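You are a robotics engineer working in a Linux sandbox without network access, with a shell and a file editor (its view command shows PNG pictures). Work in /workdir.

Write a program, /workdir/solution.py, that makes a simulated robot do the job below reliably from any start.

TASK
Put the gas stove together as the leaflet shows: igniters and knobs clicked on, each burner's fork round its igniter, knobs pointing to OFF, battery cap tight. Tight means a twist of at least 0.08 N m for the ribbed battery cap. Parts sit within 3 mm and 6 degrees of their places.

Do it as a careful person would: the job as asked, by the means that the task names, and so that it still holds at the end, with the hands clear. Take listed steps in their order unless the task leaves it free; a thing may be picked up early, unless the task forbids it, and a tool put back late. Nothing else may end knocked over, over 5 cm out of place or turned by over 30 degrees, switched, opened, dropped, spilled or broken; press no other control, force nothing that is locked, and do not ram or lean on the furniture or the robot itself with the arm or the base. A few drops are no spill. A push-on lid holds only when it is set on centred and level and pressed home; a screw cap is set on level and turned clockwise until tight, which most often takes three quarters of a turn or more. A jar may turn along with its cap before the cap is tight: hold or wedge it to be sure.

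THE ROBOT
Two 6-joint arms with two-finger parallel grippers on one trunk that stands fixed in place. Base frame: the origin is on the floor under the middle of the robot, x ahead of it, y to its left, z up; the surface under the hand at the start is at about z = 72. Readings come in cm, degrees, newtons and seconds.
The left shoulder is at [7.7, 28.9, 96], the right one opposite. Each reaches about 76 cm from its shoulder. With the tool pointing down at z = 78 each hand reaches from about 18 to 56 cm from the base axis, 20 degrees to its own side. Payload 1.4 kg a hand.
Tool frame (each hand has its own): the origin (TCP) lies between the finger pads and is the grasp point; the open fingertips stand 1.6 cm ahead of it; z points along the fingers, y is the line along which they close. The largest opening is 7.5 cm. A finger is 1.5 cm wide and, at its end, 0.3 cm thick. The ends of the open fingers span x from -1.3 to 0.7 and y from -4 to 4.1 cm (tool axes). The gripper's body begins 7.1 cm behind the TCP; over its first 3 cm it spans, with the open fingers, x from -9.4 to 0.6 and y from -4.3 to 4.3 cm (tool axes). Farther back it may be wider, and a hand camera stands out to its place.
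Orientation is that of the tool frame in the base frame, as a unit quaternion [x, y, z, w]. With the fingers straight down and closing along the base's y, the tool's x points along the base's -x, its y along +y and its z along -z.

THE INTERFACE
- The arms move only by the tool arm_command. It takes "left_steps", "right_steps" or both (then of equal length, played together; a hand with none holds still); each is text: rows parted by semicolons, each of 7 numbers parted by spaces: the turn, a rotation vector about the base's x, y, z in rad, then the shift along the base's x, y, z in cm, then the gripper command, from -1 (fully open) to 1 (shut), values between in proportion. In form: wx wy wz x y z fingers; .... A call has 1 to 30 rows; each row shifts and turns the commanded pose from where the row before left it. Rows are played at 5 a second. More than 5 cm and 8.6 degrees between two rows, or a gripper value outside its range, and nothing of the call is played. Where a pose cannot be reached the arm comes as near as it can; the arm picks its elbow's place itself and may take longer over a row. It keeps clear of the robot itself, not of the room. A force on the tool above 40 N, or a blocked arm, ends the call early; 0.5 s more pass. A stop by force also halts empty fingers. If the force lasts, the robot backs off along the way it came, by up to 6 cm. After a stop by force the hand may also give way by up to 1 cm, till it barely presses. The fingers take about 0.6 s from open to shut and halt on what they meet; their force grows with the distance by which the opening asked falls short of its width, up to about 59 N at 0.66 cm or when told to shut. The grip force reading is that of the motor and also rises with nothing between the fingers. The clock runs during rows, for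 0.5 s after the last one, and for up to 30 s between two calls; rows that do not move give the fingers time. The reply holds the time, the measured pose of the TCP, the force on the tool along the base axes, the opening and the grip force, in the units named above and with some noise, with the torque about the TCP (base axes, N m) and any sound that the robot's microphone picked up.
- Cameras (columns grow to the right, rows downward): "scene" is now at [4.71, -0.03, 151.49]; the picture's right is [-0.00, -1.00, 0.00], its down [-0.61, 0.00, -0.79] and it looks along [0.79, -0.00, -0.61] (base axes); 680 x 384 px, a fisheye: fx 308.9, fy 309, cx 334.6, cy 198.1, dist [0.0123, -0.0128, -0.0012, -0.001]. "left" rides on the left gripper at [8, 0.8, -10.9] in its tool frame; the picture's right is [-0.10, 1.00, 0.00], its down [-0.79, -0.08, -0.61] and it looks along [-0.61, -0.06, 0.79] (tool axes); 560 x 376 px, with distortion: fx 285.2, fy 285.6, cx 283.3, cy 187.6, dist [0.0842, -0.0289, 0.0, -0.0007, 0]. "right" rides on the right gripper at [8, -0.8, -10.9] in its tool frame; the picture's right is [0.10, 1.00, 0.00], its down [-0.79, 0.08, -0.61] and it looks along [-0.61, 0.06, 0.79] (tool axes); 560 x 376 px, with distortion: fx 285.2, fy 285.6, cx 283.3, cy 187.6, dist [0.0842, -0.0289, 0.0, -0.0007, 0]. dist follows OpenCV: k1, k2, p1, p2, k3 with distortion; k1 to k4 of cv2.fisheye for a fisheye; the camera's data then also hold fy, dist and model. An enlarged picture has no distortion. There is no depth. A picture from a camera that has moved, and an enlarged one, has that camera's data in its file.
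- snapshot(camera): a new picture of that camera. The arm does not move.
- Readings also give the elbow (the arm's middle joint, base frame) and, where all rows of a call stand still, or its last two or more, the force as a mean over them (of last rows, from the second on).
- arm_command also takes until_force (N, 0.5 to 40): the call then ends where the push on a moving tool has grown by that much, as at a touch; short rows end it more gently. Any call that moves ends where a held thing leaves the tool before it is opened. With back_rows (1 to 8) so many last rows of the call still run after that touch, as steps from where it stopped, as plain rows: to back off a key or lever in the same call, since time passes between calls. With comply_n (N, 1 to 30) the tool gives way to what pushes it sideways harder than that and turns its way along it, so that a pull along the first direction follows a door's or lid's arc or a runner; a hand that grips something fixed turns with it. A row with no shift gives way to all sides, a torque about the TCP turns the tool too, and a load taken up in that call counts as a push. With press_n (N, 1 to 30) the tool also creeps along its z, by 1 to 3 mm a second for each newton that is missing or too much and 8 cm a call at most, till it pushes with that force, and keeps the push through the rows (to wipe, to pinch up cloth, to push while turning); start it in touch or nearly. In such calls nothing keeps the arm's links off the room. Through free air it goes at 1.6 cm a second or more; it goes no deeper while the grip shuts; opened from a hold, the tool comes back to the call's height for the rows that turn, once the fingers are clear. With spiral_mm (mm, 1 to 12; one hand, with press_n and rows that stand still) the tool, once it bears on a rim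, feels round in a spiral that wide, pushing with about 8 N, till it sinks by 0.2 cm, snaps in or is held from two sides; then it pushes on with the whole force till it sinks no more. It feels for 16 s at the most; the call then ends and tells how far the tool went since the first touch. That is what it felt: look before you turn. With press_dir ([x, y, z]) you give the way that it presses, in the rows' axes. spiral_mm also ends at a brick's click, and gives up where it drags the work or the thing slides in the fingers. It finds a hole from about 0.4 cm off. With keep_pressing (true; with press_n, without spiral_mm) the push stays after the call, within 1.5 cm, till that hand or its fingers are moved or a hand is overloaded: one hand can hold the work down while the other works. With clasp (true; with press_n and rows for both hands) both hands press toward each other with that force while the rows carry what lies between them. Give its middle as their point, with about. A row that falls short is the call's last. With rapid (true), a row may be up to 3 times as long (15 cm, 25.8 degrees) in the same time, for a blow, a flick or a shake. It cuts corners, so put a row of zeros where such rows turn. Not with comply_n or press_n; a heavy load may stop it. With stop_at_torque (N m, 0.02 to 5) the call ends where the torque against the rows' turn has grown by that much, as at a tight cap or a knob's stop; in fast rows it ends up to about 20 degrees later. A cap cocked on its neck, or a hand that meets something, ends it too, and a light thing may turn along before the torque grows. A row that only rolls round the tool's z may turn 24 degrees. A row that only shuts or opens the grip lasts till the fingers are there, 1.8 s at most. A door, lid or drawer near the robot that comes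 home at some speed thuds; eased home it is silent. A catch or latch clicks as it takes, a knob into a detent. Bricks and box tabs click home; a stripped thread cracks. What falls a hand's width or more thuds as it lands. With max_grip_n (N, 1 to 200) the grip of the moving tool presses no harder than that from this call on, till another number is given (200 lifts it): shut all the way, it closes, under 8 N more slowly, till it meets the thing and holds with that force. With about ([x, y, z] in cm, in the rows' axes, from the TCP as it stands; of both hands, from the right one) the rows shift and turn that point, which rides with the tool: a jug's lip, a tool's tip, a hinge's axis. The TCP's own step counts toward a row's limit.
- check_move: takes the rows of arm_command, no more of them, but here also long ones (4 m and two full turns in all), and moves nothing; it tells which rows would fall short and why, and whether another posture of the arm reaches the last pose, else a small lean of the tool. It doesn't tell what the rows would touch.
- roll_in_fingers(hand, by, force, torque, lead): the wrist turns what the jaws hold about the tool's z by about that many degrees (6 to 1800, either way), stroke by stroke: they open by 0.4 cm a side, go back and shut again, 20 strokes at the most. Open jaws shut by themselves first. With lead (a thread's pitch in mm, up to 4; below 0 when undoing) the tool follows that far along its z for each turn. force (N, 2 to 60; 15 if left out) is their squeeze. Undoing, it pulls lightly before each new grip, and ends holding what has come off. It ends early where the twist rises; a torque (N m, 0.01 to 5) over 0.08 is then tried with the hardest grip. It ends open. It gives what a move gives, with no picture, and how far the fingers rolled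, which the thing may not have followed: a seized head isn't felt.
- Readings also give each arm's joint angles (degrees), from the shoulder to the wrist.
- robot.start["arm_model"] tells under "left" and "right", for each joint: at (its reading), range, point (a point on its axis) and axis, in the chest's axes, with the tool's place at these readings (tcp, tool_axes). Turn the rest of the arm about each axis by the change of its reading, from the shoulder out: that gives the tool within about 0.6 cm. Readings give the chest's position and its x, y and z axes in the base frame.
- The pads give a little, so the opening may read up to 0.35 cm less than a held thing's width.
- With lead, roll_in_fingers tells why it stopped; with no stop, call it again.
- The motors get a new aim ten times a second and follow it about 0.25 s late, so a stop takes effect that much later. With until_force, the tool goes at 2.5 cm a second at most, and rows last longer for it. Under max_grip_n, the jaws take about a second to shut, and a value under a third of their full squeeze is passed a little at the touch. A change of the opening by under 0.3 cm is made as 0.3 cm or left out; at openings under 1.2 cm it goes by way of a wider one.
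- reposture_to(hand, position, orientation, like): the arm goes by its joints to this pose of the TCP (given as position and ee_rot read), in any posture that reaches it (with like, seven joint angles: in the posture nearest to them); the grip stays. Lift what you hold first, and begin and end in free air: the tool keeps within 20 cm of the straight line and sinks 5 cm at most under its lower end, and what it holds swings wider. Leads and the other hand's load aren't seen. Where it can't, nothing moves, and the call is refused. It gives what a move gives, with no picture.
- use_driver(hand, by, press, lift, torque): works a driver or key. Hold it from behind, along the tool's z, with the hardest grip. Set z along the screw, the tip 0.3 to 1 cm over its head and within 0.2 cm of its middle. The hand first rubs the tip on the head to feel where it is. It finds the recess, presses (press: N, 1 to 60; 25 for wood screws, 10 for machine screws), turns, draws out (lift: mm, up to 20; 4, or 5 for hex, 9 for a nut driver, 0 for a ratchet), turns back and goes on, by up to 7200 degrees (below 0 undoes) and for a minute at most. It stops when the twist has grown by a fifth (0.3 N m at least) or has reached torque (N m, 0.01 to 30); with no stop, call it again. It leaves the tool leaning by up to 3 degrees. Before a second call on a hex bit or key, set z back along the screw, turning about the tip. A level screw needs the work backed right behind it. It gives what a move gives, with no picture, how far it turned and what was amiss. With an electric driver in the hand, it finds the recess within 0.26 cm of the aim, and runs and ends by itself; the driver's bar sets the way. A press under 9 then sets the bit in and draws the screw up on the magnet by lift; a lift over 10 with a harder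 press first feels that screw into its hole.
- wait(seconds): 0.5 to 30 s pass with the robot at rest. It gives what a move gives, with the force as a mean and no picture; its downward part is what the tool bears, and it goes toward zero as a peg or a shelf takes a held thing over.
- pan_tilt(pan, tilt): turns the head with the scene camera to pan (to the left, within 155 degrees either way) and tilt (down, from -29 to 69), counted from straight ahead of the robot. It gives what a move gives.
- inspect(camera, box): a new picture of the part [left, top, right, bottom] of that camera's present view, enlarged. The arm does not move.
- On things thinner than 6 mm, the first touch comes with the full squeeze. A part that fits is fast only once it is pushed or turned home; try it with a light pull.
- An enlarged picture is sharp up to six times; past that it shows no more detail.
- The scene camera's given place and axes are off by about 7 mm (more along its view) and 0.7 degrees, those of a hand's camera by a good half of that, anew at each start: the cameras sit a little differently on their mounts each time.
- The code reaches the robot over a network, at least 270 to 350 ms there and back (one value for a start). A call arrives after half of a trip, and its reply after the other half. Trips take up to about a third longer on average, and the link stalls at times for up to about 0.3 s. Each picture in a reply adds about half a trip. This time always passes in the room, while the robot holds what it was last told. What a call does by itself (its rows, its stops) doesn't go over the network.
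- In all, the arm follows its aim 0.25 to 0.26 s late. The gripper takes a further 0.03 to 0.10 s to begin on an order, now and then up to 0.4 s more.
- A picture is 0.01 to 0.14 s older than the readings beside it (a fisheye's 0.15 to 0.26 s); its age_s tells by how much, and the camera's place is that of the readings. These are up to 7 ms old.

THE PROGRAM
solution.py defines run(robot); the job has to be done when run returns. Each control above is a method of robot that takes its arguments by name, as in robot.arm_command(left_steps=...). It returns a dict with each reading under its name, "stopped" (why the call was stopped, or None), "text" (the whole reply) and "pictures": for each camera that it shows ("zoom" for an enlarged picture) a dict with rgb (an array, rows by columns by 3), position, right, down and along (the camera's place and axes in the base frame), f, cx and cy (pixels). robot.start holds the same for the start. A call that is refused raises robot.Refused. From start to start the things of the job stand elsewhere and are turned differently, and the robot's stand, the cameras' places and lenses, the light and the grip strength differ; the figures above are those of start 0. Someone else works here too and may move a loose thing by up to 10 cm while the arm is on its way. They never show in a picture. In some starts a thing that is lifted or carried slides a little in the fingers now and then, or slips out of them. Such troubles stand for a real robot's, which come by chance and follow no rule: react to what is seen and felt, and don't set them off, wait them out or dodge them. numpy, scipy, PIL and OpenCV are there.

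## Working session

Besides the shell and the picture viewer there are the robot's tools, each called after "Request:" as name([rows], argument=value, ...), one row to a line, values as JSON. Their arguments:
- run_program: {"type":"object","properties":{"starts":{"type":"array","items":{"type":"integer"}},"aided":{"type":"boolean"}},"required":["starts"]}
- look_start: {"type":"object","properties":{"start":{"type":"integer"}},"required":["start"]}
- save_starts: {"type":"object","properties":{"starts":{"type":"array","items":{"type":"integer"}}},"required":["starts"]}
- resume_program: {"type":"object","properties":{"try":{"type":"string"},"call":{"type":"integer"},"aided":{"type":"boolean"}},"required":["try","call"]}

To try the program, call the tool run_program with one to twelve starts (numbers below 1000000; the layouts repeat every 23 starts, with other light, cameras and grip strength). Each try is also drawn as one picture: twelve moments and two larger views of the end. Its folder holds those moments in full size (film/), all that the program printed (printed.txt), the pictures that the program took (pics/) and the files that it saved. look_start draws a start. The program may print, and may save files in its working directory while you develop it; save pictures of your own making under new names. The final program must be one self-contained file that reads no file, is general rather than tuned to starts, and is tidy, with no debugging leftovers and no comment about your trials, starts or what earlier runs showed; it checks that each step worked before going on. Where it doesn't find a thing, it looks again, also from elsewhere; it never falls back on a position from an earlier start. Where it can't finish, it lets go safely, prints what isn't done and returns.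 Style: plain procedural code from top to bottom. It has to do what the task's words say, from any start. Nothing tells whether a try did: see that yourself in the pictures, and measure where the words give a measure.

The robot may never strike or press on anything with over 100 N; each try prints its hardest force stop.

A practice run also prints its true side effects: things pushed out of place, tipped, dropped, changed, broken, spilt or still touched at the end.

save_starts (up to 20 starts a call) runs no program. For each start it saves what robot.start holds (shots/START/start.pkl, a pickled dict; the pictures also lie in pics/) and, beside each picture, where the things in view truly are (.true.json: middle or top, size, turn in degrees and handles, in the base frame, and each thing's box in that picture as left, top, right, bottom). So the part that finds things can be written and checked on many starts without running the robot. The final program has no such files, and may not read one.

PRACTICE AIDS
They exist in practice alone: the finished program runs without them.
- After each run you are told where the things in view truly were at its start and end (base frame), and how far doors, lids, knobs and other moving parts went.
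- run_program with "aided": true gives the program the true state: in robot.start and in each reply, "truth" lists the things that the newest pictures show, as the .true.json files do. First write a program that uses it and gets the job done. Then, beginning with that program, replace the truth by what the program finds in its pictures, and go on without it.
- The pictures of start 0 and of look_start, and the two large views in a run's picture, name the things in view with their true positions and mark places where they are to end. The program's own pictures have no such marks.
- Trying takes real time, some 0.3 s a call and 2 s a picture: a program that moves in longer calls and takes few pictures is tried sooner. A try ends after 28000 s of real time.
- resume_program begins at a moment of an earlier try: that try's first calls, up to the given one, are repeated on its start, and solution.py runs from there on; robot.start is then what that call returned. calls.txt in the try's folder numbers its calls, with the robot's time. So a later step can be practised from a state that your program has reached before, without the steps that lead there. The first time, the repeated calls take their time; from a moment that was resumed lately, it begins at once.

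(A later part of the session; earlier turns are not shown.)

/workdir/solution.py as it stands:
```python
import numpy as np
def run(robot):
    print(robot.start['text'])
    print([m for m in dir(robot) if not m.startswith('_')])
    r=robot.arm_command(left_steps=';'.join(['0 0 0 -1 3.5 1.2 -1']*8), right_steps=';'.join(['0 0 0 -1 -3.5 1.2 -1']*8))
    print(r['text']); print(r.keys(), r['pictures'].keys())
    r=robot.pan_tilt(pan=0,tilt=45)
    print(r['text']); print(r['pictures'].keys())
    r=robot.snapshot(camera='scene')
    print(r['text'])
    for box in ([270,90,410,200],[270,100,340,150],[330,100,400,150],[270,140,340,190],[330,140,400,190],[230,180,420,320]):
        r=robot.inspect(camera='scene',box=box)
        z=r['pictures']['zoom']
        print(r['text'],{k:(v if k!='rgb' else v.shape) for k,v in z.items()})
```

View /workdir/runs/003_start0/film.png

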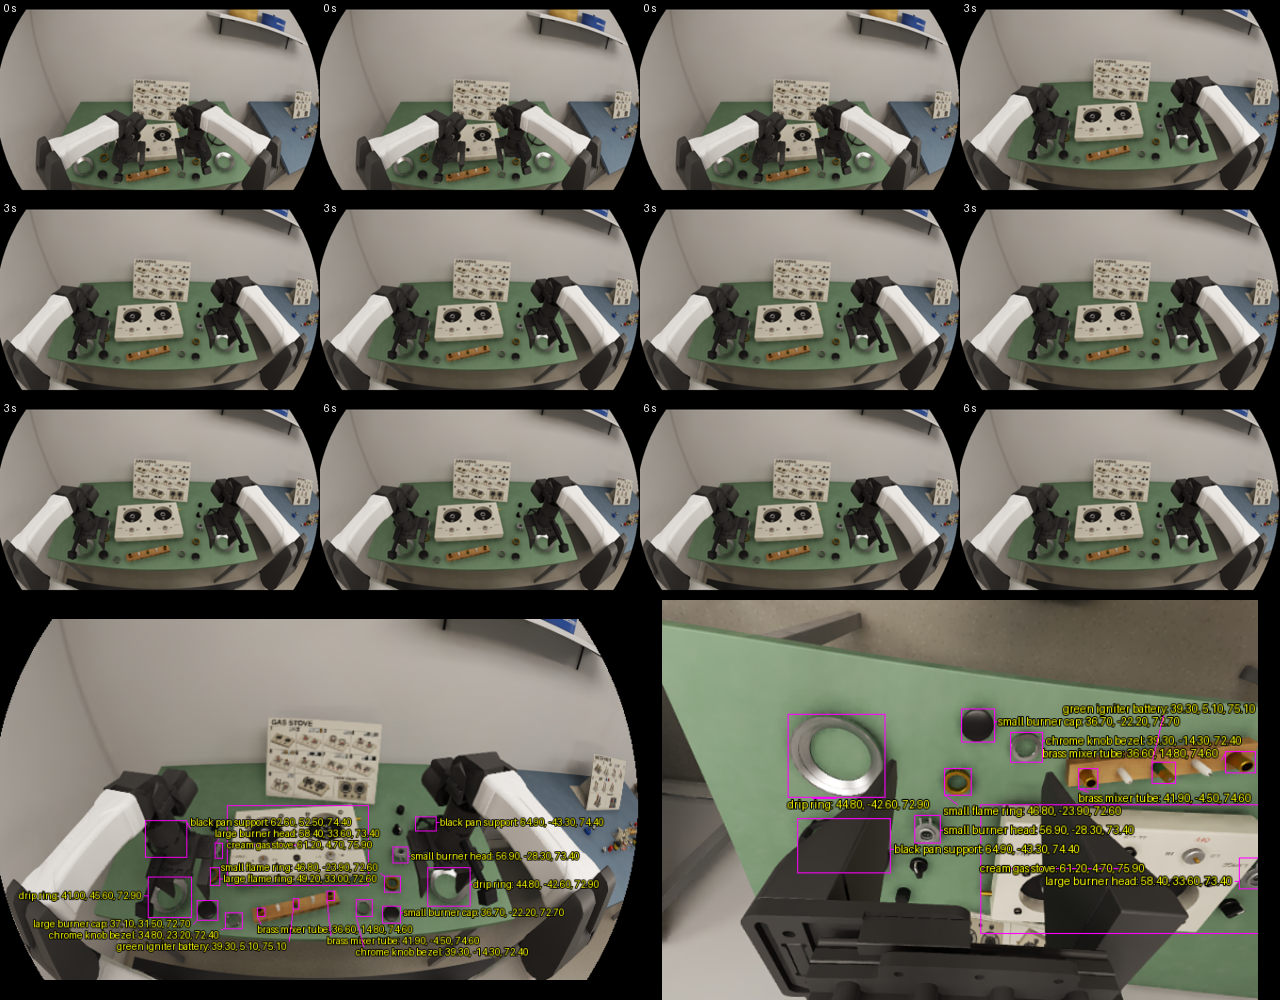

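View /workdir/runs/003_start0/pics/004_zoom.png

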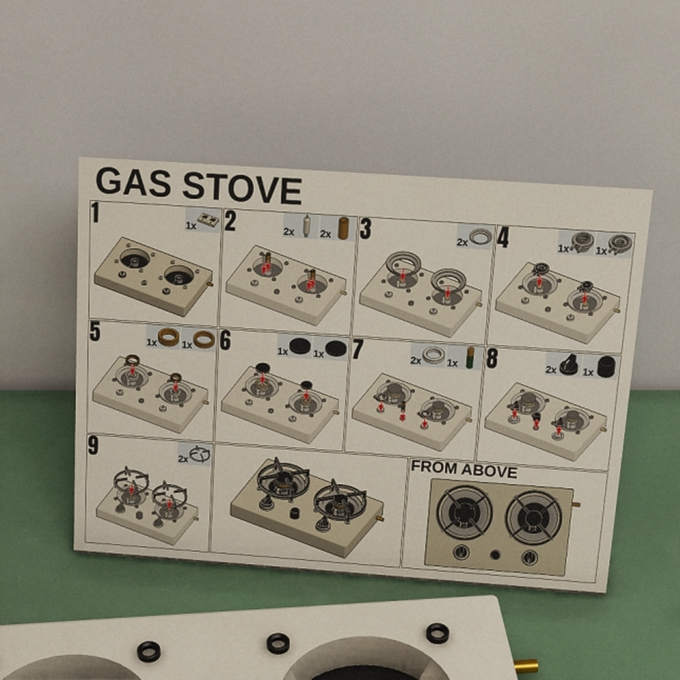

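View /workdir/runs/003_start0/pics/005_zoom.png

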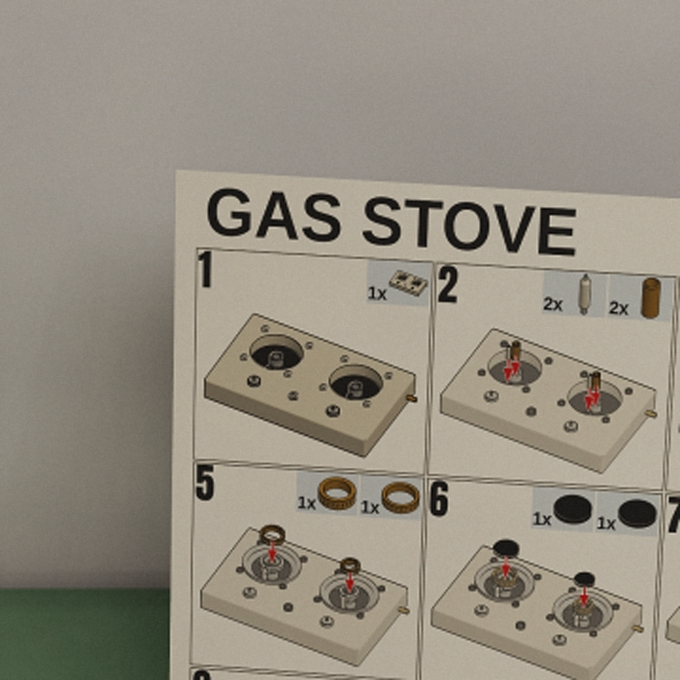

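View /workdir/runs/003_start0/pics/009_zoom.png

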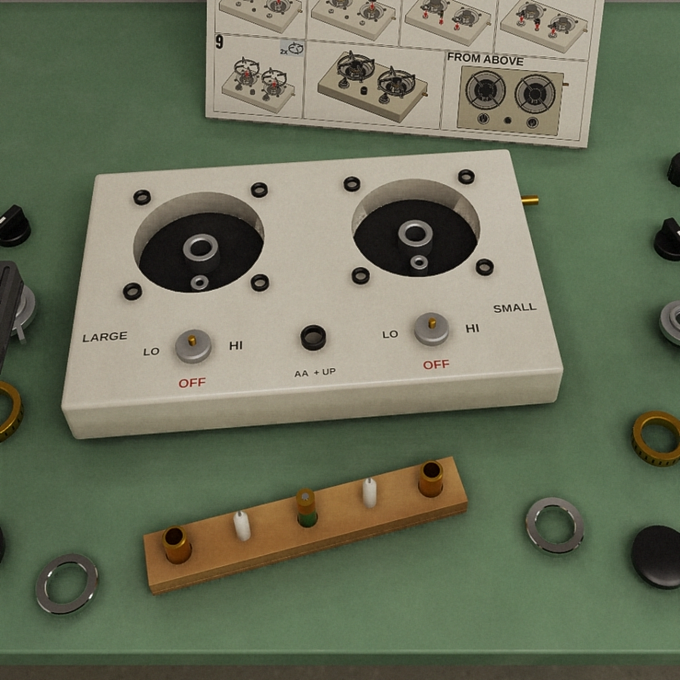

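```bash
mkdir -p /workdir/dev && cd /workdir && cat > dev/kin0.py <<'E'
import pickle,numpy as np
from scipy.spatial.transform import Rotation as Rot
for s in (0,1,10):
  d=pickle.load(open(f'shots/{s}/start.pkl','rb'))
  for h in ('left','right'):
    m=d['arm_model'][h]
    P=np.array(m['point']);A=np.array(m['axis']);q=np.array(m['at']);T=np.array(m['tcp']);R=np.array(m['tool_axes']).T
    n=A[1]; e=np.array([n[1],-n[0],0])
    W=P[6]+A[6]*np.dot(P[5]-P[6],A[6])
    f=lambda p:np.array([np.dot(p-P[0],e),p[2],np.dot(p-P[0],n)])
    S,E,Q,Wp=f(P[1]),f(P[3]),f(P[4]),f(W)
    ang=lambda v:np.degrees(np.arctan2(v[0],v[1]))
    print(s,h,P[0],'az',np.degrees(np.arctan2(e[1],e[0])).round(2),q,'S',S.round(2),'L',np.linalg.norm(E-S).round(3),np.linalg.norm(Q-E).round(3),np.linalg.norm(Wp-Q).round(3),
      'off',round(ang(E-S)-q[1],2),round(ang(Q-E)-q[1]-q[3],2),round(ang(Q-E)-q[1]+q[3],2),round(ang(Wp-Q)%360-ang(Q-E)-q[4],2),'W in tool',(R.T@(W-T)).round(2), 'lat',round(Wp[2],2), 'z.n',np.degrees(np.arcsin(R[:,2]@n)).round(2))
  print(d['chest position'],d['head pan, tilt'])
E
python3 dev/kin0.py; python3 - <<'E'
import cv2,numpy as np
ims=[cv2.imread(f'/workdir/shots/{s}/pics/000_scene.png') for s in (2,10,4,7,12,16)]
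cv2.imwrite('/tmp/m.png',np.vstack([np.hstack(ims[i:i+2]) for i in (0,2,4)]))
E
```

```text
0 left [ 6.   30.   -4.09] az -32.45 [32.46 17.41  0.   87.99 74.06 89.16 31.55] S [ 2.01  0.   -0.  ] L 26.397 25.232 7.398 off -0.02 -13.76 162.22 13.8 W in tool [ -4.4    0.   -16.63] lat 0.0 z.n -0.84
0 right [  6.   -30.    -4.09] az 29.97 [29.96 13.67  0.   84.67 81.7  90.06 29.2 ] S [2. 0. 0.] L 26.399 25.218 7.397 off 0.01 -13.76 155.58 13.74 W in tool [ -4.4    0.   -16.63] lat -0.0 z.n -0.06
[-0.01, 0.0, 95.98] [-0.2, 37.6]
1 left [ 6.   30.   -4.09] az -28.08 [28.08 10.95  0.   88.68 80.36 89.24 27.44] S [ 2.  0. -0.] L 26.402 25.223 7.401 off 0.01 -13.77 163.59 13.78 W in tool [-4.390e+00 -1.000e-02 -1.663e+01] lat -0.0 z.n -0.76
1 right [  6.   -30.    -4.09] az 29.56 [29.55 12.69  0.   88.61 78.44 89.22 28.64] S [2. 0. 0.] L 26.396 25.223 7.398 off 0.01 -13.78 163.44 13.8 W in tool [-4.400e+00 -1.000e-02 -1.663e+01] lat -0.01 z.n 0.78
[0.01, 0.01, 96.01] [-8.0, 55.2]
10 left [ 6.   30.   -4.09] az 62.66 [-62.66  20.85   0.    83.75  74.83  90.57 -61.72] S [2. 0. 0.] L 26.398 25.228 7.399 off -0.01 -13.76 153.74 13.77 W in tool [ -4.41   0.   -16.63] lat -0.0 z.n 0.56
10 right [  6.   -30.    -4.09] az 50.69 [50.69 29.34  0.   71.39 78.97 90.03 49.54] S [ 2.  0. -0.] L 26.396 25.226 7.401 off -0.0 -13.78 129.0 13.78 W in tool [ -4.4    0.   -16.63] lat -0.0 z.n -0.03
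[-0.0, -0.0, 96.0] [41.3, 68.8]
```

View /tmp/m.png

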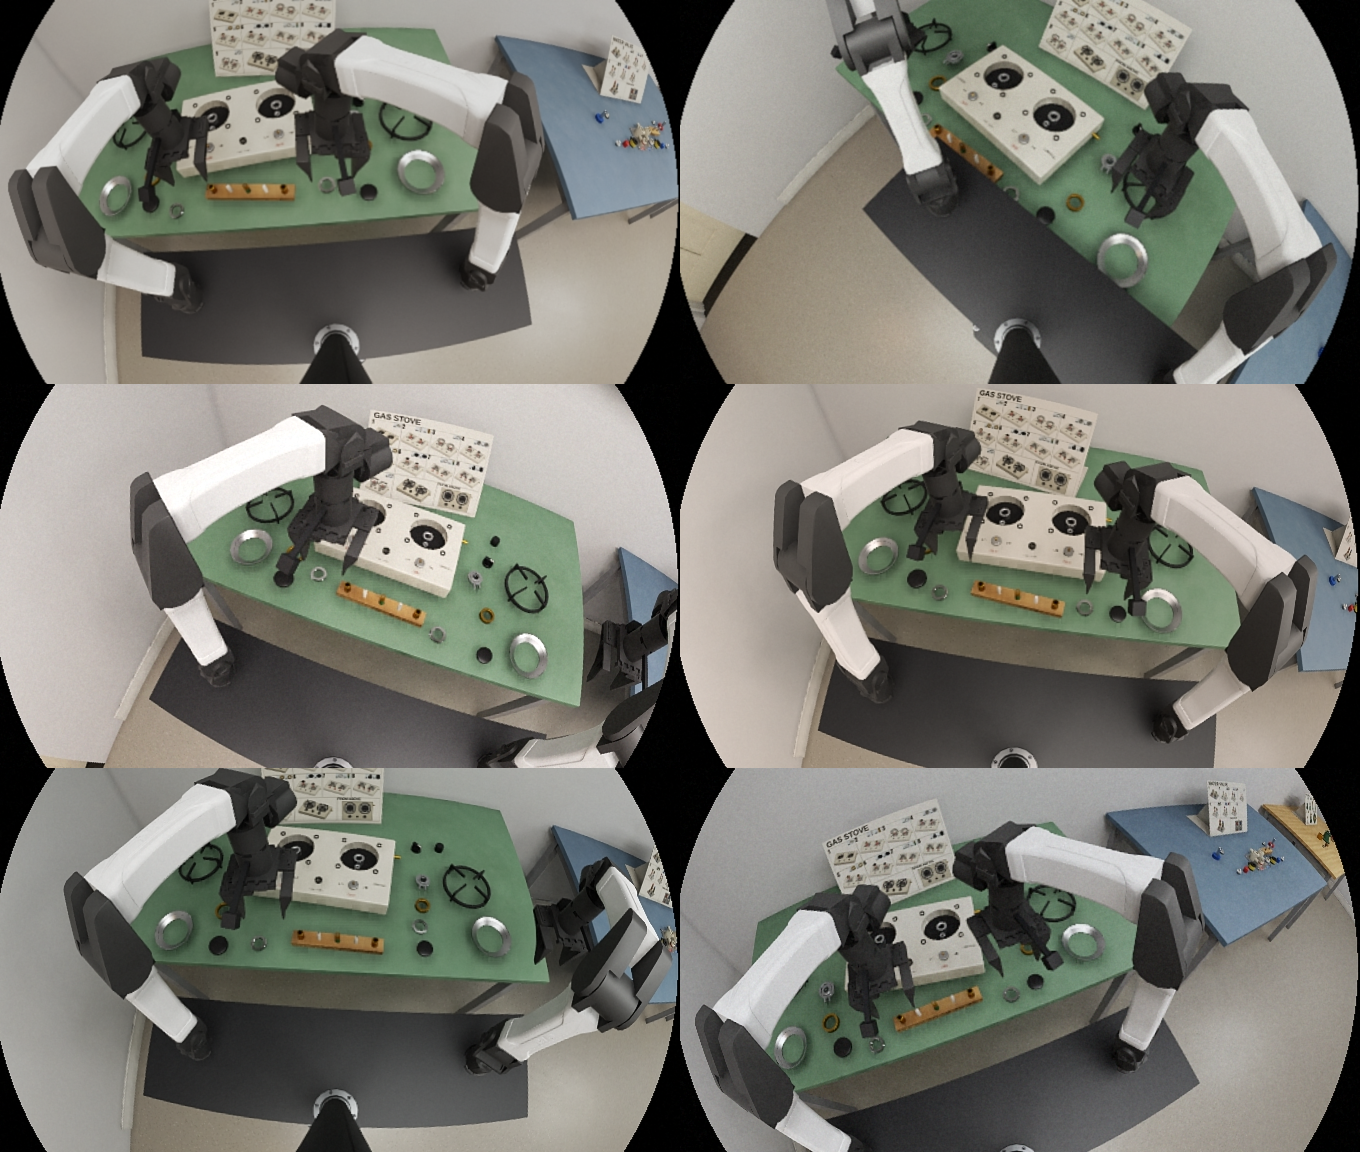

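```bash
cd /workdir && cat > dev/kin.py <<'E'
import numpy as np
from scipy.spatial.transform import Rotation as Rot
UP=np.array([0,0,1.])
SIDE={'left':1,'right':-1}
L1,L2,L3,BEND=26.4,25.225,7.4,13.77
WRIST=np.array([-4.4,0,-16.63])
LOW=np.array([-148,-88,2,-88,2,-118.]);HIGH=np.array([173,118,175,88,178,118.])
def rot(axis,deg): return Rot.from_rotvec(np.radians(deg)*np.asarray(axis,float)).as_matrix()
def tool(yaw,tilt,side=0):
    return rot(UP,yaw)@rot([1,0,0],side)@rot([0,1,0],-tilt)@np.diag([-1.,1,-1])
def fk(h,q):
    s=SIDE[h];az=np.radians(-s*q[0]);e=np.array([np.cos(az),np.sin(az),0]);n=np.cross(UP,e)
    d=lambda a:np.sin(np.radians(a))*e+np.cos(np.radians(a))*UP
    W=np.array([6,30*s,96.])+2*e+L1*d(q[1])+L2*d(q[1]+q[2]-BEND)+L3*d(q[1]+q[2]+q[3])
    u=d(q[1]+q[2]+q[3]);x0=np.cross(n,u)
    R=rot(x0,-s*(q[4]-90))@np.column_stack([x0,n,u])@rot(UP,-s*q[5])
    return W-R@WRIST,R
def ik(h,p,R):
    s=SIDE[h];W=p+R@WRIST-np.array([6,30*s,96.]);az=np.arctan2(W[1],W[0])
    e=np.array([np.cos(az),np.sin(az),0]);n=np.cross(UP,e);z=R[:,2]
    a3=np.arctan2(z@e,z[2])%(2*np.pi);u=np.sin(a3)*e+np.cos(a3)*UP
    q5=90+s*np.degrees(np.arcsin(np.clip(z@n,-1,1)));x0=np.cross(n,u)
    q6=-s*np.degrees(np.arctan2(R[:,0]@np.cross(z,x0),R[:,0]@x0))
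    Q=W-L3*u-2*e;r,hh=Q@e,Q[2];D=np.hypot(r,hh);spare=L1+L2-D
    b=np.arccos(np.clip((D*D-L1**2-L2**2)/(2*L1*L2),-1,1))
    a1=np.arctan2(r,hh)-np.arctan2(L2*np.sin(b),L1+L2*np.cos(b))
    q2,q3=np.degrees(a1),np.degrees(b)+BEND
    return np.array([-s*np.degrees(az),q2,q3,np.degrees(a3)-q2-q3,q5,q6]),spare
E
cat > /tmp/t.py <<'E'
import sys;sys.path.insert(0,'/workdir/dev')
from kin import *
import pickle
for s in (0,4,10,12):
  d=pickle.load(open(f'/workdir/shots/{s}/start.pkl','rb'))
  for h in SIDE:
    q=np.delete(d[h+'_joint angles'],2);p,R=fk(h,q);R2=Rot.from_quat(d[h+'_ee_rot']).as_matrix()
    print(s,h,(p-d[h+'_position']).round(2),np.degrees(Rot.from_matrix(R@R2.T).magnitude()).round(2),(ik(h,np.array(d[h+'_position']),R2)[0]-q).round(1), d[h+'_position'])
def reach(R,z,marg=0.7):
    best=0
    for r in np.arange(40,80,.25):
        q,sp=ik('left',np.array([6+r,30,z]),R)
        if sp>marg and (q>LOW+2).all() and (q<HIGH-2).all(): best=r
    return best
for z in (74,79,86):
  print('z',z,'rows tilt, cols yaw rel. radial')
  ys=[0,20,40,60,80,90,100,110,120,130]
  print('    ',ys)
  for t in (-60,-45,-30,-15,0,10,20,30,40,50):
    print(t,[float(reach(tool(y,t),z)) for y in ys])
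E
python3 /tmp/t.py
```

```text
0 left [-0.02 -0.02  0.03] 0.12 [-0.1 -0.   0.1 -0.1 -0.1  0. ] [31.28, 10.92, 96.42]
0 right [ 0.01 -0.   -0.03] 0.04 [ 0. -0. -0.  0. -0.  0.] [30.47, -13.42, 100.01]
4 left [-0.01 -0.02 -0.  ] 0.03 [-0.1  0.  -0.   0.  -0.  -0. ] [29.77, 15.52, 102.73]
4 right [ 0.01 -0.02 -0.03] 0.04 [ 0.  -0.  -0.   0.1 -0.  -0. ] [26.39, -46.5, 100.19]
10 left [-0.04  0.02 -0.03] 0.14 [ 0.1 -0.1  0.1 -0.1 -0.  -0. ] [18.39, 62.73, 96.28]
10 right [-0.01 -0.04  0.03] 0.07 [ 0.   0.  -0.  -0.1  0.   0.1] [27.09, 1.08, 96.3]
12 left [0.   0.04 0.  ] 0.16 [ 0.1 -0.   0.  -0.1 -0.  -0.1] [29.68, 15.29, 101.21]
12 right [-0.03 -0.03 -0.02] 0.09 [ 0.1 -0.1  0.  -0.   0.1  0.1] [25.99, -46.46, 96.04]
z 74 rows tilt, cols yaw rel. radial
     [0, 20, 40, 60, 80, 90, 100, 110, 120, 130]
-60 [0.0, 0.0, 0.0, 0.0, 0.0, 44.75, 50.0, 55.75, 57.25, 0.0]
-45 [0.0, 0.0, 0.0, 0.0, 44.5, 48.0, 52.0, 56.25, 60.25, 0.0]
-30 [0.0, 0.0, 0.0, 42.75, 47.5, 50.25, 53.25, 56.25, 59.25, 0.0]
-15 [42.25, 42.75, 44.25, 46.75, 50.0, 51.75, 53.75, 55.5, 57.25, 0.0]
0 [48.25, 48.5, 49.25, 50.5, 51.75, 52.5, 53.25, 54.0, 54.75, 0.0]
10 [52.5, 52.5, 52.75, 52.75, 52.75, 52.75, 52.75, 52.75, 0.0, 0.0]
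20 [56.75, 56.5, 56.0, 54.75, 53.5, 52.75, 52.0, 51.25, 0.0, 0.0]
30 [61.0, 60.5, 59.0, 56.75, 53.75, 52.25, 50.75, 0.0, 0.0, 0.0]
40 [64.75, 64.25, 62.0, 58.5, 53.75, 51.5, 49.25, 0.0, 0.0, 0.0]
50 [68.25, 67.5, 64.75, 60.0, 53.5, 50.25, 0.0, 0.0, 0.0, 0.0]
z 79 rows tilt, cols yaw rel. radial
     [0, 20, 40, 60, 80, 90, 100, 110, 120, 130]
-60 [0.0, 0.0, 0.0, 0.0, 0.0, 44.75, 50.75, 56.5, 57.25, 0.0]
-45 [0.0, 0.0, 0.0, 0.0, 44.25, 48.5, 52.5, 56.75, 60.75, 0.0]
-30 [0.0, 0.0, 0.0, 42.25, 47.5, 50.25, 53.25, 56.25, 59.25, 0.0]
-15 [42.0, 42.5, 44.0, 46.5, 49.75, 51.5, 53.25, 55.25, 57.0, 0.0]
0 [48.0, 48.25, 48.75, 50.0, 51.25, 52.25, 53.0, 53.75, 54.25, 0.0]
10 [52.0, 52.0, 52.25, 52.25, 52.25, 52.25, 52.25, 52.25, 0.0, 0.0]
20 [56.5, 56.25, 55.5, 54.25, 53.0, 52.25, 51.5, 50.75, 0.0, 0.0]
30 [60.75, 60.25, 58.75, 56.25, 53.25, 51.75, 50.25, 0.0, 0.0, 0.0]
40 [64.75, 64.0, 61.75, 58.0, 53.5, 51.0, 48.5, 0.0, 0.0, 0.0]
50 [68.25, 67.5, 64.75, 59.75, 53.25, 50.0, 0.0, 0.0, 0.0, 0.0]
z 86 rows tilt, cols yaw rel. radial
     [0, 20, 40, 60, 80, 90, 100, 110, 120, 130]
-60 [0.0, 0.0, 0.0, 0.0, 0.0, 42.5, 51.0, 56.75, 57.25, 0.0]
-45 [0.0, 0.0, 0.0, 0.0, 41.5, 47.5, 52.0, 56.25, 60.25, 0.0]
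-30 [0.0, 0.0, 0.0, 0.0, 45.75, 49.5, 52.25, 55.25, 58.25, 0.0]
-15 [0.0, 0.0, 41.25, 44.5, 48.5, 50.25, 52.0, 54.0, 55.75, 0.0]
0 [46.5, 46.75, 47.5, 48.5, 50.0, 50.75, 51.5, 52.25, 53.0, 0.0]
10 [50.5, 50.5, 50.5, 50.75, 50.75, 50.75, 50.75, 50.75, 0.0, 0.0]
20 [55.0, 54.75, 54.0, 52.75, 51.25, 50.5, 49.5, 48.25, 0.0, 0.0]
30 [59.25, 58.75, 57.25, 54.75, 51.75, 50.25, 47.75, 0.0, 0.0, 0.0]
40 [63.5, 62.75, 60.5, 56.75, 52.0, 49.25, 45.0, 0.0, 0.0, 0.0]
50 [67.5, 66.75, 63.75, 58.75, 52.25, 47.25, 0.0, 0.0, 0.0, 0.0]
```

```bash
cd /workdir && cat > dev/explib.py <<'E'
import pickle,time
G={}
def setup(robot):
    G['robot']=robot;G['log']=[];G['r']=robot.start;G['cmd']={};G['grip']={};G['n']=0
    for h in SIDE:
        G['cmd'][h]=pose(h);G['grip'][h]=-1
def call(name,**k):
    r=getattr(G['robot'],name)(**k);G['n']+=1
    G['log'].append((G['n'],name,k,{a:b for a,b in r.items() if a!='pictures'},{h:G['cmd'][h] for h in SIDE}))
    if 'left_position' in r: G['r']=r
    return r
def save(): pickle.dump(G['log'],open('log.pkl','wb'))
def pose(h): return np.array(G['r'][h+'_position']),Rot.from_quat(G['r'][h+'_ee_rot']).as_matrix()
def extra(r): return ' | '.join(l for l in r['text'].split('\n') if not any(l.startswith(a) for a in ('clock','left_','right_','chest','head','left joints','right joints')))
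def show(h,tag=''):
    p,R=pose(h);c,C=G['cmd'][h];r=G['r']
    print(G['n'],tag,'t',r['clock'],'p',p,'p-c',(p-c).round(2),'rot',np.degrees(Rot.from_matrix(R@C.T).as_rotvec()).round(1),'F',r[h+'_wrist_force'],'T',r[h+'_wrist_torque'],'w',r[h+'_width'],r[h+'_grasp_force'],r['stopped'] or '',extra(r))
def rows(h,p,R,grip,step=3,turn=7,hold=0):
    c,C=G['cmd'][h];w=Rot.from_matrix(R@C.T).as_rotvec();d=p-c
    n=max(1,int(np.ceil(max(np.linalg.norm(d)/step,np.degrees(np.linalg.norm(w))/turn))))
    return [np.r_[w/n,d/n,grip]]*n+[np.r_[np.zeros(6),grip]]*hold
def fmt(rs): return ';'.join(' '.join('%.5f'%v for v in r) for r in rs)
def go(h,p=None,R=None,grip=None,step=3,turn=7,hold=0,**k):
    c,C=G['cmd'][h];p=c if p is None else np.array(p,float);R=C if R is None else R
    if grip is not None:G['grip'][h]=grip
    rs=rows(h,p,R,G['grip'][h],step,turn,hold);G['cmd'][h]=(p,R)
    for i in range(0,len(rs),30): r=call('arm_command',**{h+'_steps':fmt(rs[i:i+30])},**k)
    return r
def goq(h,q,grip=None):
    q0=ik(h,*G['cmd'][h])[0];q=np.array(q,float);rs=[]
    if grip is not None:G['grip'][h]=grip
    for n in range(1,200):
        ps=[G['cmd'][h]]+[fk(h,q0+(q-q0)*(i+1)/n) for i in range(n)]
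        rs=[np.r_[Rot.from_matrix(b[1]@a[1].T).as_rotvec(),b[0]-a[0],G['grip'][h]] for a,b in zip(ps,ps[1:])]
        if max(max(np.linalg.norm(r[:3])/.14,np.linalg.norm(r[3:6])/4) for r in rs)<1:break
    G['cmd'][h]=ps[-1]
    for i in range(0,len(rs),30): r=call('arm_command',**{h+'_steps':fmt(rs[i:i+30])})
    return r
def park(h): return goq(h,[-SIDE[h]*SIDE[h]*85,0,97,82,90,0])
def campose(h):
    p,R=pose(h);s=SIDE[h]
    return p+R@np.array([8,.8*s,-10.9]),R@np.array([[-.1*s,1,0],[-.79,-.08*s,-.61],[-.61,-.06*s,.79]]).T
def zoom(h,X,size):
    import cv2
    if h=='scene':
        c=G['scene'];o=c['position'];M=np.array([c['right'],c['down'],c['along']]).T;v=M.T@(np.array(X)-o)
        uv=cv2.fisheye.projectPoints(v[None,None],np.zeros(3),np.zeros(3),np.array([[c['f'],0,c['cx']],[0,c['fy'],c['cy']],[0,0,1]]),c['dist'])[0].ravel();W,H=680,384
    else:
        o,M=campose(h);v=M.T@(np.array(X)-o);c=G['robot'].start['pictures'][h]
        uv=cv2.projectPoints(v[None],np.zeros(3),np.zeros(3),np.array([[c['f'],0,c['cx']],[0,c['fy'],c['cy']],[0,0,1]]),c['dist'])[0].ravel();W,H=560,376
    u=np.clip(uv[0],size/2,W-size/2);v=np.clip(uv[1],size/2,H-size/2)
    return call('inspect',camera=h,box=[int(u-size/2),int(v-size/2),int(u+size/2),int(v+size/2)])['pictures']['zoom']
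def head(pan,tilt):
    call('pan_tilt',pan=pan,tilt=tilt);G['scene']=call('snapshot',camera='scene')['pictures']['scene']
def radial(h,X): return np.degrees(np.arctan2(X[1]-30*SIDE[h],X[0]-6))
E
cat > dev/e1.py <<'E'
def run(robot):
    setup(robot)
    for h in SIDE:
        park(h);show(h,'park')
    head(0,55)
    for X,s in (([61,5,77],150),([64,15,77],80),([65,-5,77],80),([66,-26,73],80),([66,33,73],80),([62,52,74],90),([65,-43,74],90),([39,5,75],110),([45,-42,73],90),([42,-20,73],90),([43,30,73],90)):
        zoom('scene',X,s)
    h='right'
    goq(h,ik(h,np.array([40,-15,92.]),tool(20,0))[0]);show(h)
    for i in range(2): go(h,hold=2);show(h,'zero')
    call('wait',seconds=2);show(h,'wait')
    for ax in range(3):
        for sg in (1,1,1,1,-1,-1,-1,-1):
            go(h,G['cmd'][h][0]+np.eye(3)[ax]*.15*sg);show(h,'step %d %d'%(ax,sg))
    call('snapshot',camera=h)
    # side view of the gripper from the scene camera
    goq(h,ik(h,np.array([45,-10,112.]),tool(70,50,0))[0]);show(h)
    head(0,45)
    zoom('scene',pose(h)[0]-5*pose(h)[1][:,2],200)
    save()
E
cat > dev/mk.sh <<'E'
#!/bin/bash
cd /workdir/dev; cat "$@" > ../solution.py
E
chmod +x dev/mk.sh; dev/mk.sh kin.py explib.py e1.py
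```

```text
(no output)
```

Request:
run_program(starts=[0])

```text
start 0: the program ran to its end; ended at 57 s after 48 calls; force stops 0; side effects: none; picture: runs/004_start0/film.png
truly, at the start (base frame, cm): cream gas stove middle [61.2, 4.7, 75.9], turned -85.0 degrees; brass mixer tube middle [36.6, 14.8, 74.6], turned -75.0 degrees; drip ring middle [41.0, 45.6, 72.9], turned -88.0 degrees; large burner head middle [58.4, 33.6, 73.4], turned -64.0 degrees; large flame ring middle [49.2, 33.0, 72.6], turned -89.0 degrees; large burner cap middle [37.1, 31.5, 72.7], turned -92.0 degrees; black pan support middle [62.6, 52.5, 74.4], turned -97.0 degrees; chrome knob bezel middle [34.8, 23.2, 72.4], turned -78.0 degrees; brass mixer tube middle [41.9, -4.5, 74.6], turned -75.0 degrees; drip ring middle [44.8, -42.6, 72.9], turned -107.0 degrees; small burner head middle [56.9, -28.3, 73.4], turned -82.0 degrees; small flame ring middle [46.8, -23.9, 72.6], turned -99.0 degrees; small burner cap middle [36.7, -22.2, 72.7], turned -84.0 degrees; black pan support middle [64.9, -43.3, 74.4], turned -92.0 degrees; chrome knob bezel middle [39.3, -14.3, 72.4], turned -102.0 degrees; green igniter battery middle [39.3, 5.1, 75.1], turned -75.0 degrees
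truly, at the end (base frame, cm): cream gas stove middle [61.2, 4.7, 75.9], turned -85.0 degrees; brass mixer tube middle [36.6, 14.8, 74.6], turned -75.0 degrees; drip ring middle [41.0, 45.6, 72.9], turned -88.0 degrees; large burner head middle [58.4, 33.6, 73.4], turned -64.0 degrees; large flame ring middle [49.2, 33.0, 72.6], turned -89.0 degrees; large burner cap middle [37.1, 31.5, 72.7], turned -92.0 degrees; black pan support middle [62.6, 52.5, 74.4], turned -97.0 degrees; chrome knob bezel middle [34.8, 23.2, 72.4], turned -78.0 degrees; brass mixer tube middle [41.9, -4.5, 74.6], turned -75.0 degrees; drip ring middle [44.8, -42.6, 72.9], turned -107.0 degrees; small burner head middle [56.9, -28.3, 73.4], turned -82.0 degrees; small flame ring middle [46.8, -23.9, 72.6], turned -99.0 degrees; small burner cap middle [36.7, -22.2, 72.7], turned -84.0 degrees; black pan support middle [64.9, -43.3, 74.4], turned -92.0 degrees; chrome knob bezel middle [39.3, -14.3, 72.4], turned -102.0 degrees; green igniter battery middle [39.3, 5.1, 75.1], turned -75.0 degrees
7 step 0 -1 t 34.3 p [ 40.2  -14.67  92.32] p-c [0.2  0.33 0.32] rot [ 1.  -0.3  0.2] F [2.8, 1.3, 1.9] T [0.03, 0.01, -0.01] w 7.51 0.1  
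28 step 1 1 t 35.3 p [ 40.14 -14.62  92.32] p-c [0.14 0.23 0.32] rot [ 1.  -0.3  0.3] F [1.9, 0.7, 1.3] T [0.04, 0.05, 0.04] w 7.51 0.0  
29 step 1 1 t 36.4 p [ 40.1  -14.58  92.3 ] p-c [0.1  0.12 0.3 ] rot [ 1.  -0.2  0.3] F [-0.1, 0.4, 1.0] T [0.06, 0.03, 0.08] w 7.51 0.1  
30 step 1 1 t 37.5 p [ 40.11 -14.54  92.32] p-c [0.11 0.01 0.32] rot [ 1.  -0.2  0.3] F [-0.2, 0.1, -0.2] T [0.06, 0.04, 0.06] w 7.51 0.0  
31 step 1 1 t 38.5 p [ 40.09 -14.51  92.31] p-c [ 0.09 -0.11  0.31] rot [ 1.  -0.2  0.2] F [0.0, -0.7, -0.2] T [0.08, 0.0, 0.02] w 7.51 0.1  
32 step 1 -1 t 39.6 p [ 40.09 -14.51  92.31] p-c [0.09 0.04 0.31] rot [ 1.  -0.2  0. ] F [-0.6, 0.0, -0.1] T [0.02, 0.0, 0.05] w 7.51 0.1  
33 step 1 -1 t 40.6 p [ 40.11 -14.53  92.31] p-c [0.11 0.17 0.31] rot [ 0.8 -0.2  0.1] F [1.4, 1.2, 1.1] T [0.04, -0.02, 0.01] w 7.51 0.2  
34 step 1 -1 t 41.7 p [ 40.13 -14.58  92.31] p-c [0.13 0.27 0.31] rot [ 0.8 -0.2  0.1] F [2.0, 0.9, 1.1] T [0.05, 0.01, 0.03] w 7.51 0.0  
35 step 1 -1 t 42.8 p [ 40.18 -14.67  92.27] p-c [0.18 0.33 0.27] rot [ 0.8 -0.2  0. ] F [3.2, 0.3, 1.7] T [0.04, 0.03, -0.07] w 7.51 0.1  
36 step 2 1 t 43.8 p [ 40.15 -14.67  92.27] p-c [0.15 0.33 0.12] rot [ 0.8 -0.2  0. ] F [1.2, 1.5, 0.8] T [0.05, 0.03, -0.02] w 7.51 0.1  
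37 step 2 1 t 44.9 p [ 40.09 -14.67  92.3 ] p-c [0.09 0.33 0.  ] rot [ 0.8 -0.2  0. ] F [1.0, -0.1, 0.5] T [0.06, 0.01, 0.04] w 7.51 0.0  
38 step 2 1 t 45.9 p [ 40.06 -14.68  92.31] p-c [ 0.06  0.32 -0.14] rot [0.7 0.  0. ] F [0.6, 0.7, -1.0] T [0.08, -0.01, -0.01] w 7.51 0.0  
39 step 2 1 t 47.0 p [ 40.01 -14.72  92.35] p-c [ 0.01  0.28 -0.25] rot [0.7 0.  0. ] F [-0.3, 0.1, -0.3] T [0.04, 0.02, 0.0] w 7.51 0.1  
40 step 2 -1 t 48.0 p [ 40.03 -14.74  92.34] p-c [ 0.03  0.26 -0.11] rot [0.7 0.  0. ] F [-0.1, 0.9, -0.5] T [0.06, -0.01, 0.02] w 7.51 0.1  
41 step 2 -1 t 49.0 p [ 40.05 -14.74  92.33] p-c [0.05 0.26 0.03] rot [0.7 0.  0. ] F [1.0, 1.6, -0.1] T [0.08, 0.0, 0.01] w 7.51 0.1  
42 step 2 -1 t 50.1 p [ 40.08 -14.72  92.32] p-c [0.08 0.28 0.17] rot [0.7 0.  0. ] F [2.8, 2.0, 0.7] T [0.05, 0.04, 0.0] w 7.51 0.1  
43 step 2 -1 t 51.1 p [ 40.05 -14.72  92.28] p-c [0.05 0.28 0.28] rot [0.7 0.  0. ] F [4.1, 2.9, 1.7] T [0.02, 0.06, 0.01] w 7.51 0.1  
45  t 54.5 p [ 44.88 -10.2  110.04] p-c [-0.12 -0.2  -1.96] rot [-2.   3.9 -1.6] F [-1.1, 0.7, -1.9] T [-0.08, 0.1, -0.07] w 7.51 0.0
```

```bash
cd /workdir; ls runs/004_start0 runs/004_start0/pics | tr '\n' ' '; head -16 runs/004_start0/printed.txt; cat > dev/mont.py <<'E'
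import sys,cv2,numpy as np,glob
def mont(files,cols=2,size=None,out='/tmp/m.png'):
    ims=[cv2.imread(f) if isinstance(f,str) else f for f in files]
    if size: ims=[cv2.resize(i,(size,int(size*i.shape[0]/i.shape[1])),interpolation=cv2.INTER_AREA) for i in ims]
    H=max(i.shape[0] for i in ims);W=max(i.shape[1] for i in ims)
    M=np.zeros((H*((len(ims)+cols-1)//cols),W*cols,3),np.uint8)
    for k,i in enumerate(ims):
        y,x=k//cols*H,k%cols*W;M[y:y+i.shape[0],x:x+i.shape[1]]=i
        if isinstance(files[k],str): cv2.putText(M,files[k].split('/')[-1][:-4],(x+4,y+16),0,.5,(0,255,255),1)
    cv2.imwrite(out,M)
if __name__=='__main__':
    run,cols,size=sys.argv[1],int(sys.argv[2]),int(sys.argv[3])
    d=glob.glob(f'/workdir/runs/{int(run):03d}_*')[0]
    mont([sorted(glob.glob(f'{d}/pics/{int(n):03d}_*.png'))[0] for n in sys.argv[4:]],cols,size)
E
python3 dev/mont.py 4 2 680 4 6 7 8; cp /tmp/m.png /tmp/m1.png;  python3 dev/mont.py 4 2 680 9 11 12 48
```

```text
runs/004_start0: calls.txt film film.png log.pkl pics printed.txt solution.py  runs/004_start0/pics: 000_left.json 000_left.png 000_right.json 000_right.png 000_scene.json 000_scene.png 005_scene.json 005_scene.png 006_zoom.json 006_zoom.png 007_zoom.json 007_zoom.png 008_zoom.json 008_zoom.png 009_zoom.json 009_zoom.png 010_zoom.json 010_zoom.png 011_zoom.json 011_zoom.png 012_zoom.json 012_zoom.png 013_zoom.json 013_zoom.png 014_zoom.json 014_zoom.png 015_zoom.json 015_zoom.png 017_zoom.json 017_zoom.png 052_right.json 052_right.png 056_scene.json 056_scene.png 057_zoom.json 057_zoom.png 1 park t 4.1 p [  8.05  53.76 101.07] p-c [ 0.04  0.78 -0.2 ] rot [0.6 0.6 0.9] F [1.5, 4.1, 1.0] T [0.05, -0.03, 0.07] w 7.51 0.1  
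2 park t 8.2 p [  8.02 -53.27 101.24] p-c [ 0.01 -0.29 -0.03] rot [ 0.2  0.6 -0.8] F [0.5, -3.8, 2.3] T [-0.02, -0.03, -0.07] w 7.51 0.1  
16  t 20.3 p [ 39.28 -15.11  92.31] p-c [-0.72 -0.11  0.31] rot [0.6 0.8 0. ] F [-6.0, -1.9, -1.4] T [-0.07, 0.05, 0.05] w 7.51 0.0  
17 zero t 21.8 p [ 39.29 -15.06  92.31] p-c [-0.71 -0.06  0.31] rot [0.5 0.7 0.2] F [-6.3, -2.5, -1.5] T [0.04, 0.06, 0.02] w 7.51 0.0  
18 zero t 23.2 p [ 39.3  -15.06  92.31] p-c [-0.7  -0.06  0.31] rot [0.5 0.7 0.2] F [-5.9, -3.0, -1.4] T [0.06, 0.06, 0.01] w 7.51 0.1  
19 wait t 26.0 p [ 39.34 -15.08  92.31] p-c [-0.66 -0.08  0.31] rot [0.5 0.7 0. ] F [-5.8, -2.1, -0.8] T [0.05, 0.06, 0.0] w 7.51 0.0  
20 step 0 1 t 27.0 p [ 39.48 -15.01  92.38] p-c [-0.67 -0.01  0.38] rot [0.6 0.3 0.1] F [-5.9, -2.5, -0.8] T [0.02, 0.01, -0.04] w 7.51 0.1  
21 step 0 1 t 28.1 p [ 39.71 -14.94  92.31] p-c [-0.59  0.06  0.31] rot [0.7 0.2 0.1] F [-6.1, -2.1, -1.3] T [0.05, 0.01, 0.01] w 7.51 0.0  
22 step 0 1 t 29.1 p [ 39.91 -14.87  92.39] p-c [-0.54  0.13  0.39] rot [0.8 0.  0. ] F [-6.2, -2.0, -1.5] T [0.02, 0.03, 0.02] w 7.51 0.1  
23 step 0 1 t 30.1 p [ 40.17 -14.79  92.29] p-c [-0.43  0.21  0.29] rot [ 0.9 -0.1  0. ] F [-6.8, -2.7, -2.0] T [0.04, 0.01, 0.02] w 7.51 0.1  
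24 step 0 -1 t 31.1 p [ 40.2  -14.77  92.3 ] p-c [-0.25  0.23  0.3 ] rot [ 1.  -0.2  0. ] F [-3.6, -1.7, -0.9] T [0.04, 0.05, -0.03] w 7.51 0.1  
25 step 0 -1 t 32.2 p [ 40.22 -14.75  92.31] p-c [-0.08  0.25  0.31] rot [ 1.  -0.3  0.1] F [-0.9, -0.1, -0.2] T [0.05, -0.03, 0.0] w 7.51 0.1  
26 step 0 -1 t 33.2 p [ 40.21 -14.71  92.32] p-c [0.06 0.29 0.32] rot [ 1.  -0.3  0.1] F [1.7, 1.0, 0.7] T [0.01, 0.03, 0.02] w 7.51 0.1  
27 step 0 -1 t 34.3 p [ 40.2  -14.67  92.32] p-c [0.2  0.33 0.32] rot [ 1.  -0.3  0.2] F [2.8, 1.3, 1.9] T [0.03, 0.01, -0.01] w 7.51 0.1  
28 step 1 1 t 35.3 p [ 40.14 -14.62  92.32] p-c [0.14 0.23 0.32] rot [ 1.  -0.3  0.3] F [1.9, 0.7, 1.3] T [0.04, 0.05, 0.04] w 7.51 0.0  
29 step 1 1 t 36.4 p [ 40.1  -14.58  92.3 ] p-c [0.1  0.12 0.3 ] rot [ 1.  -0.2  0.3] F [-0.1, 0.4, 1.0] T [0.06, 0.03, 0.08] w 7.51 0.1  Traceback (most recent call last):
  File "/workdir/dev/mont.py", line 14, in <module>
    mont([sorted(glob.glob(f'{d}/pics/{int(n):03d}_*.png'))[0] for n in sys.argv[4:]],cols,size)
          ~~~~~~~~~~~~~~~~~~~~~~~~~~~~~~~~~~~~~~~~~~~~~~~~~^^^
IndexError: list index out of range
Traceback (most recent call last):
  File "/workdir/dev/mont.py", line 14, in <module>
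    mont([sorted(glob.glob(f'{d}/pics/{int(n):03d}_*.png'))[0] for n in sys.argv[4:]],cols,size)
          ~~~~~~~~~~~~~~~~~~~~~~~~~~~~~~~~~~~~~~~~~~~~~~~~~^^^
IndexError: list index out of range
```

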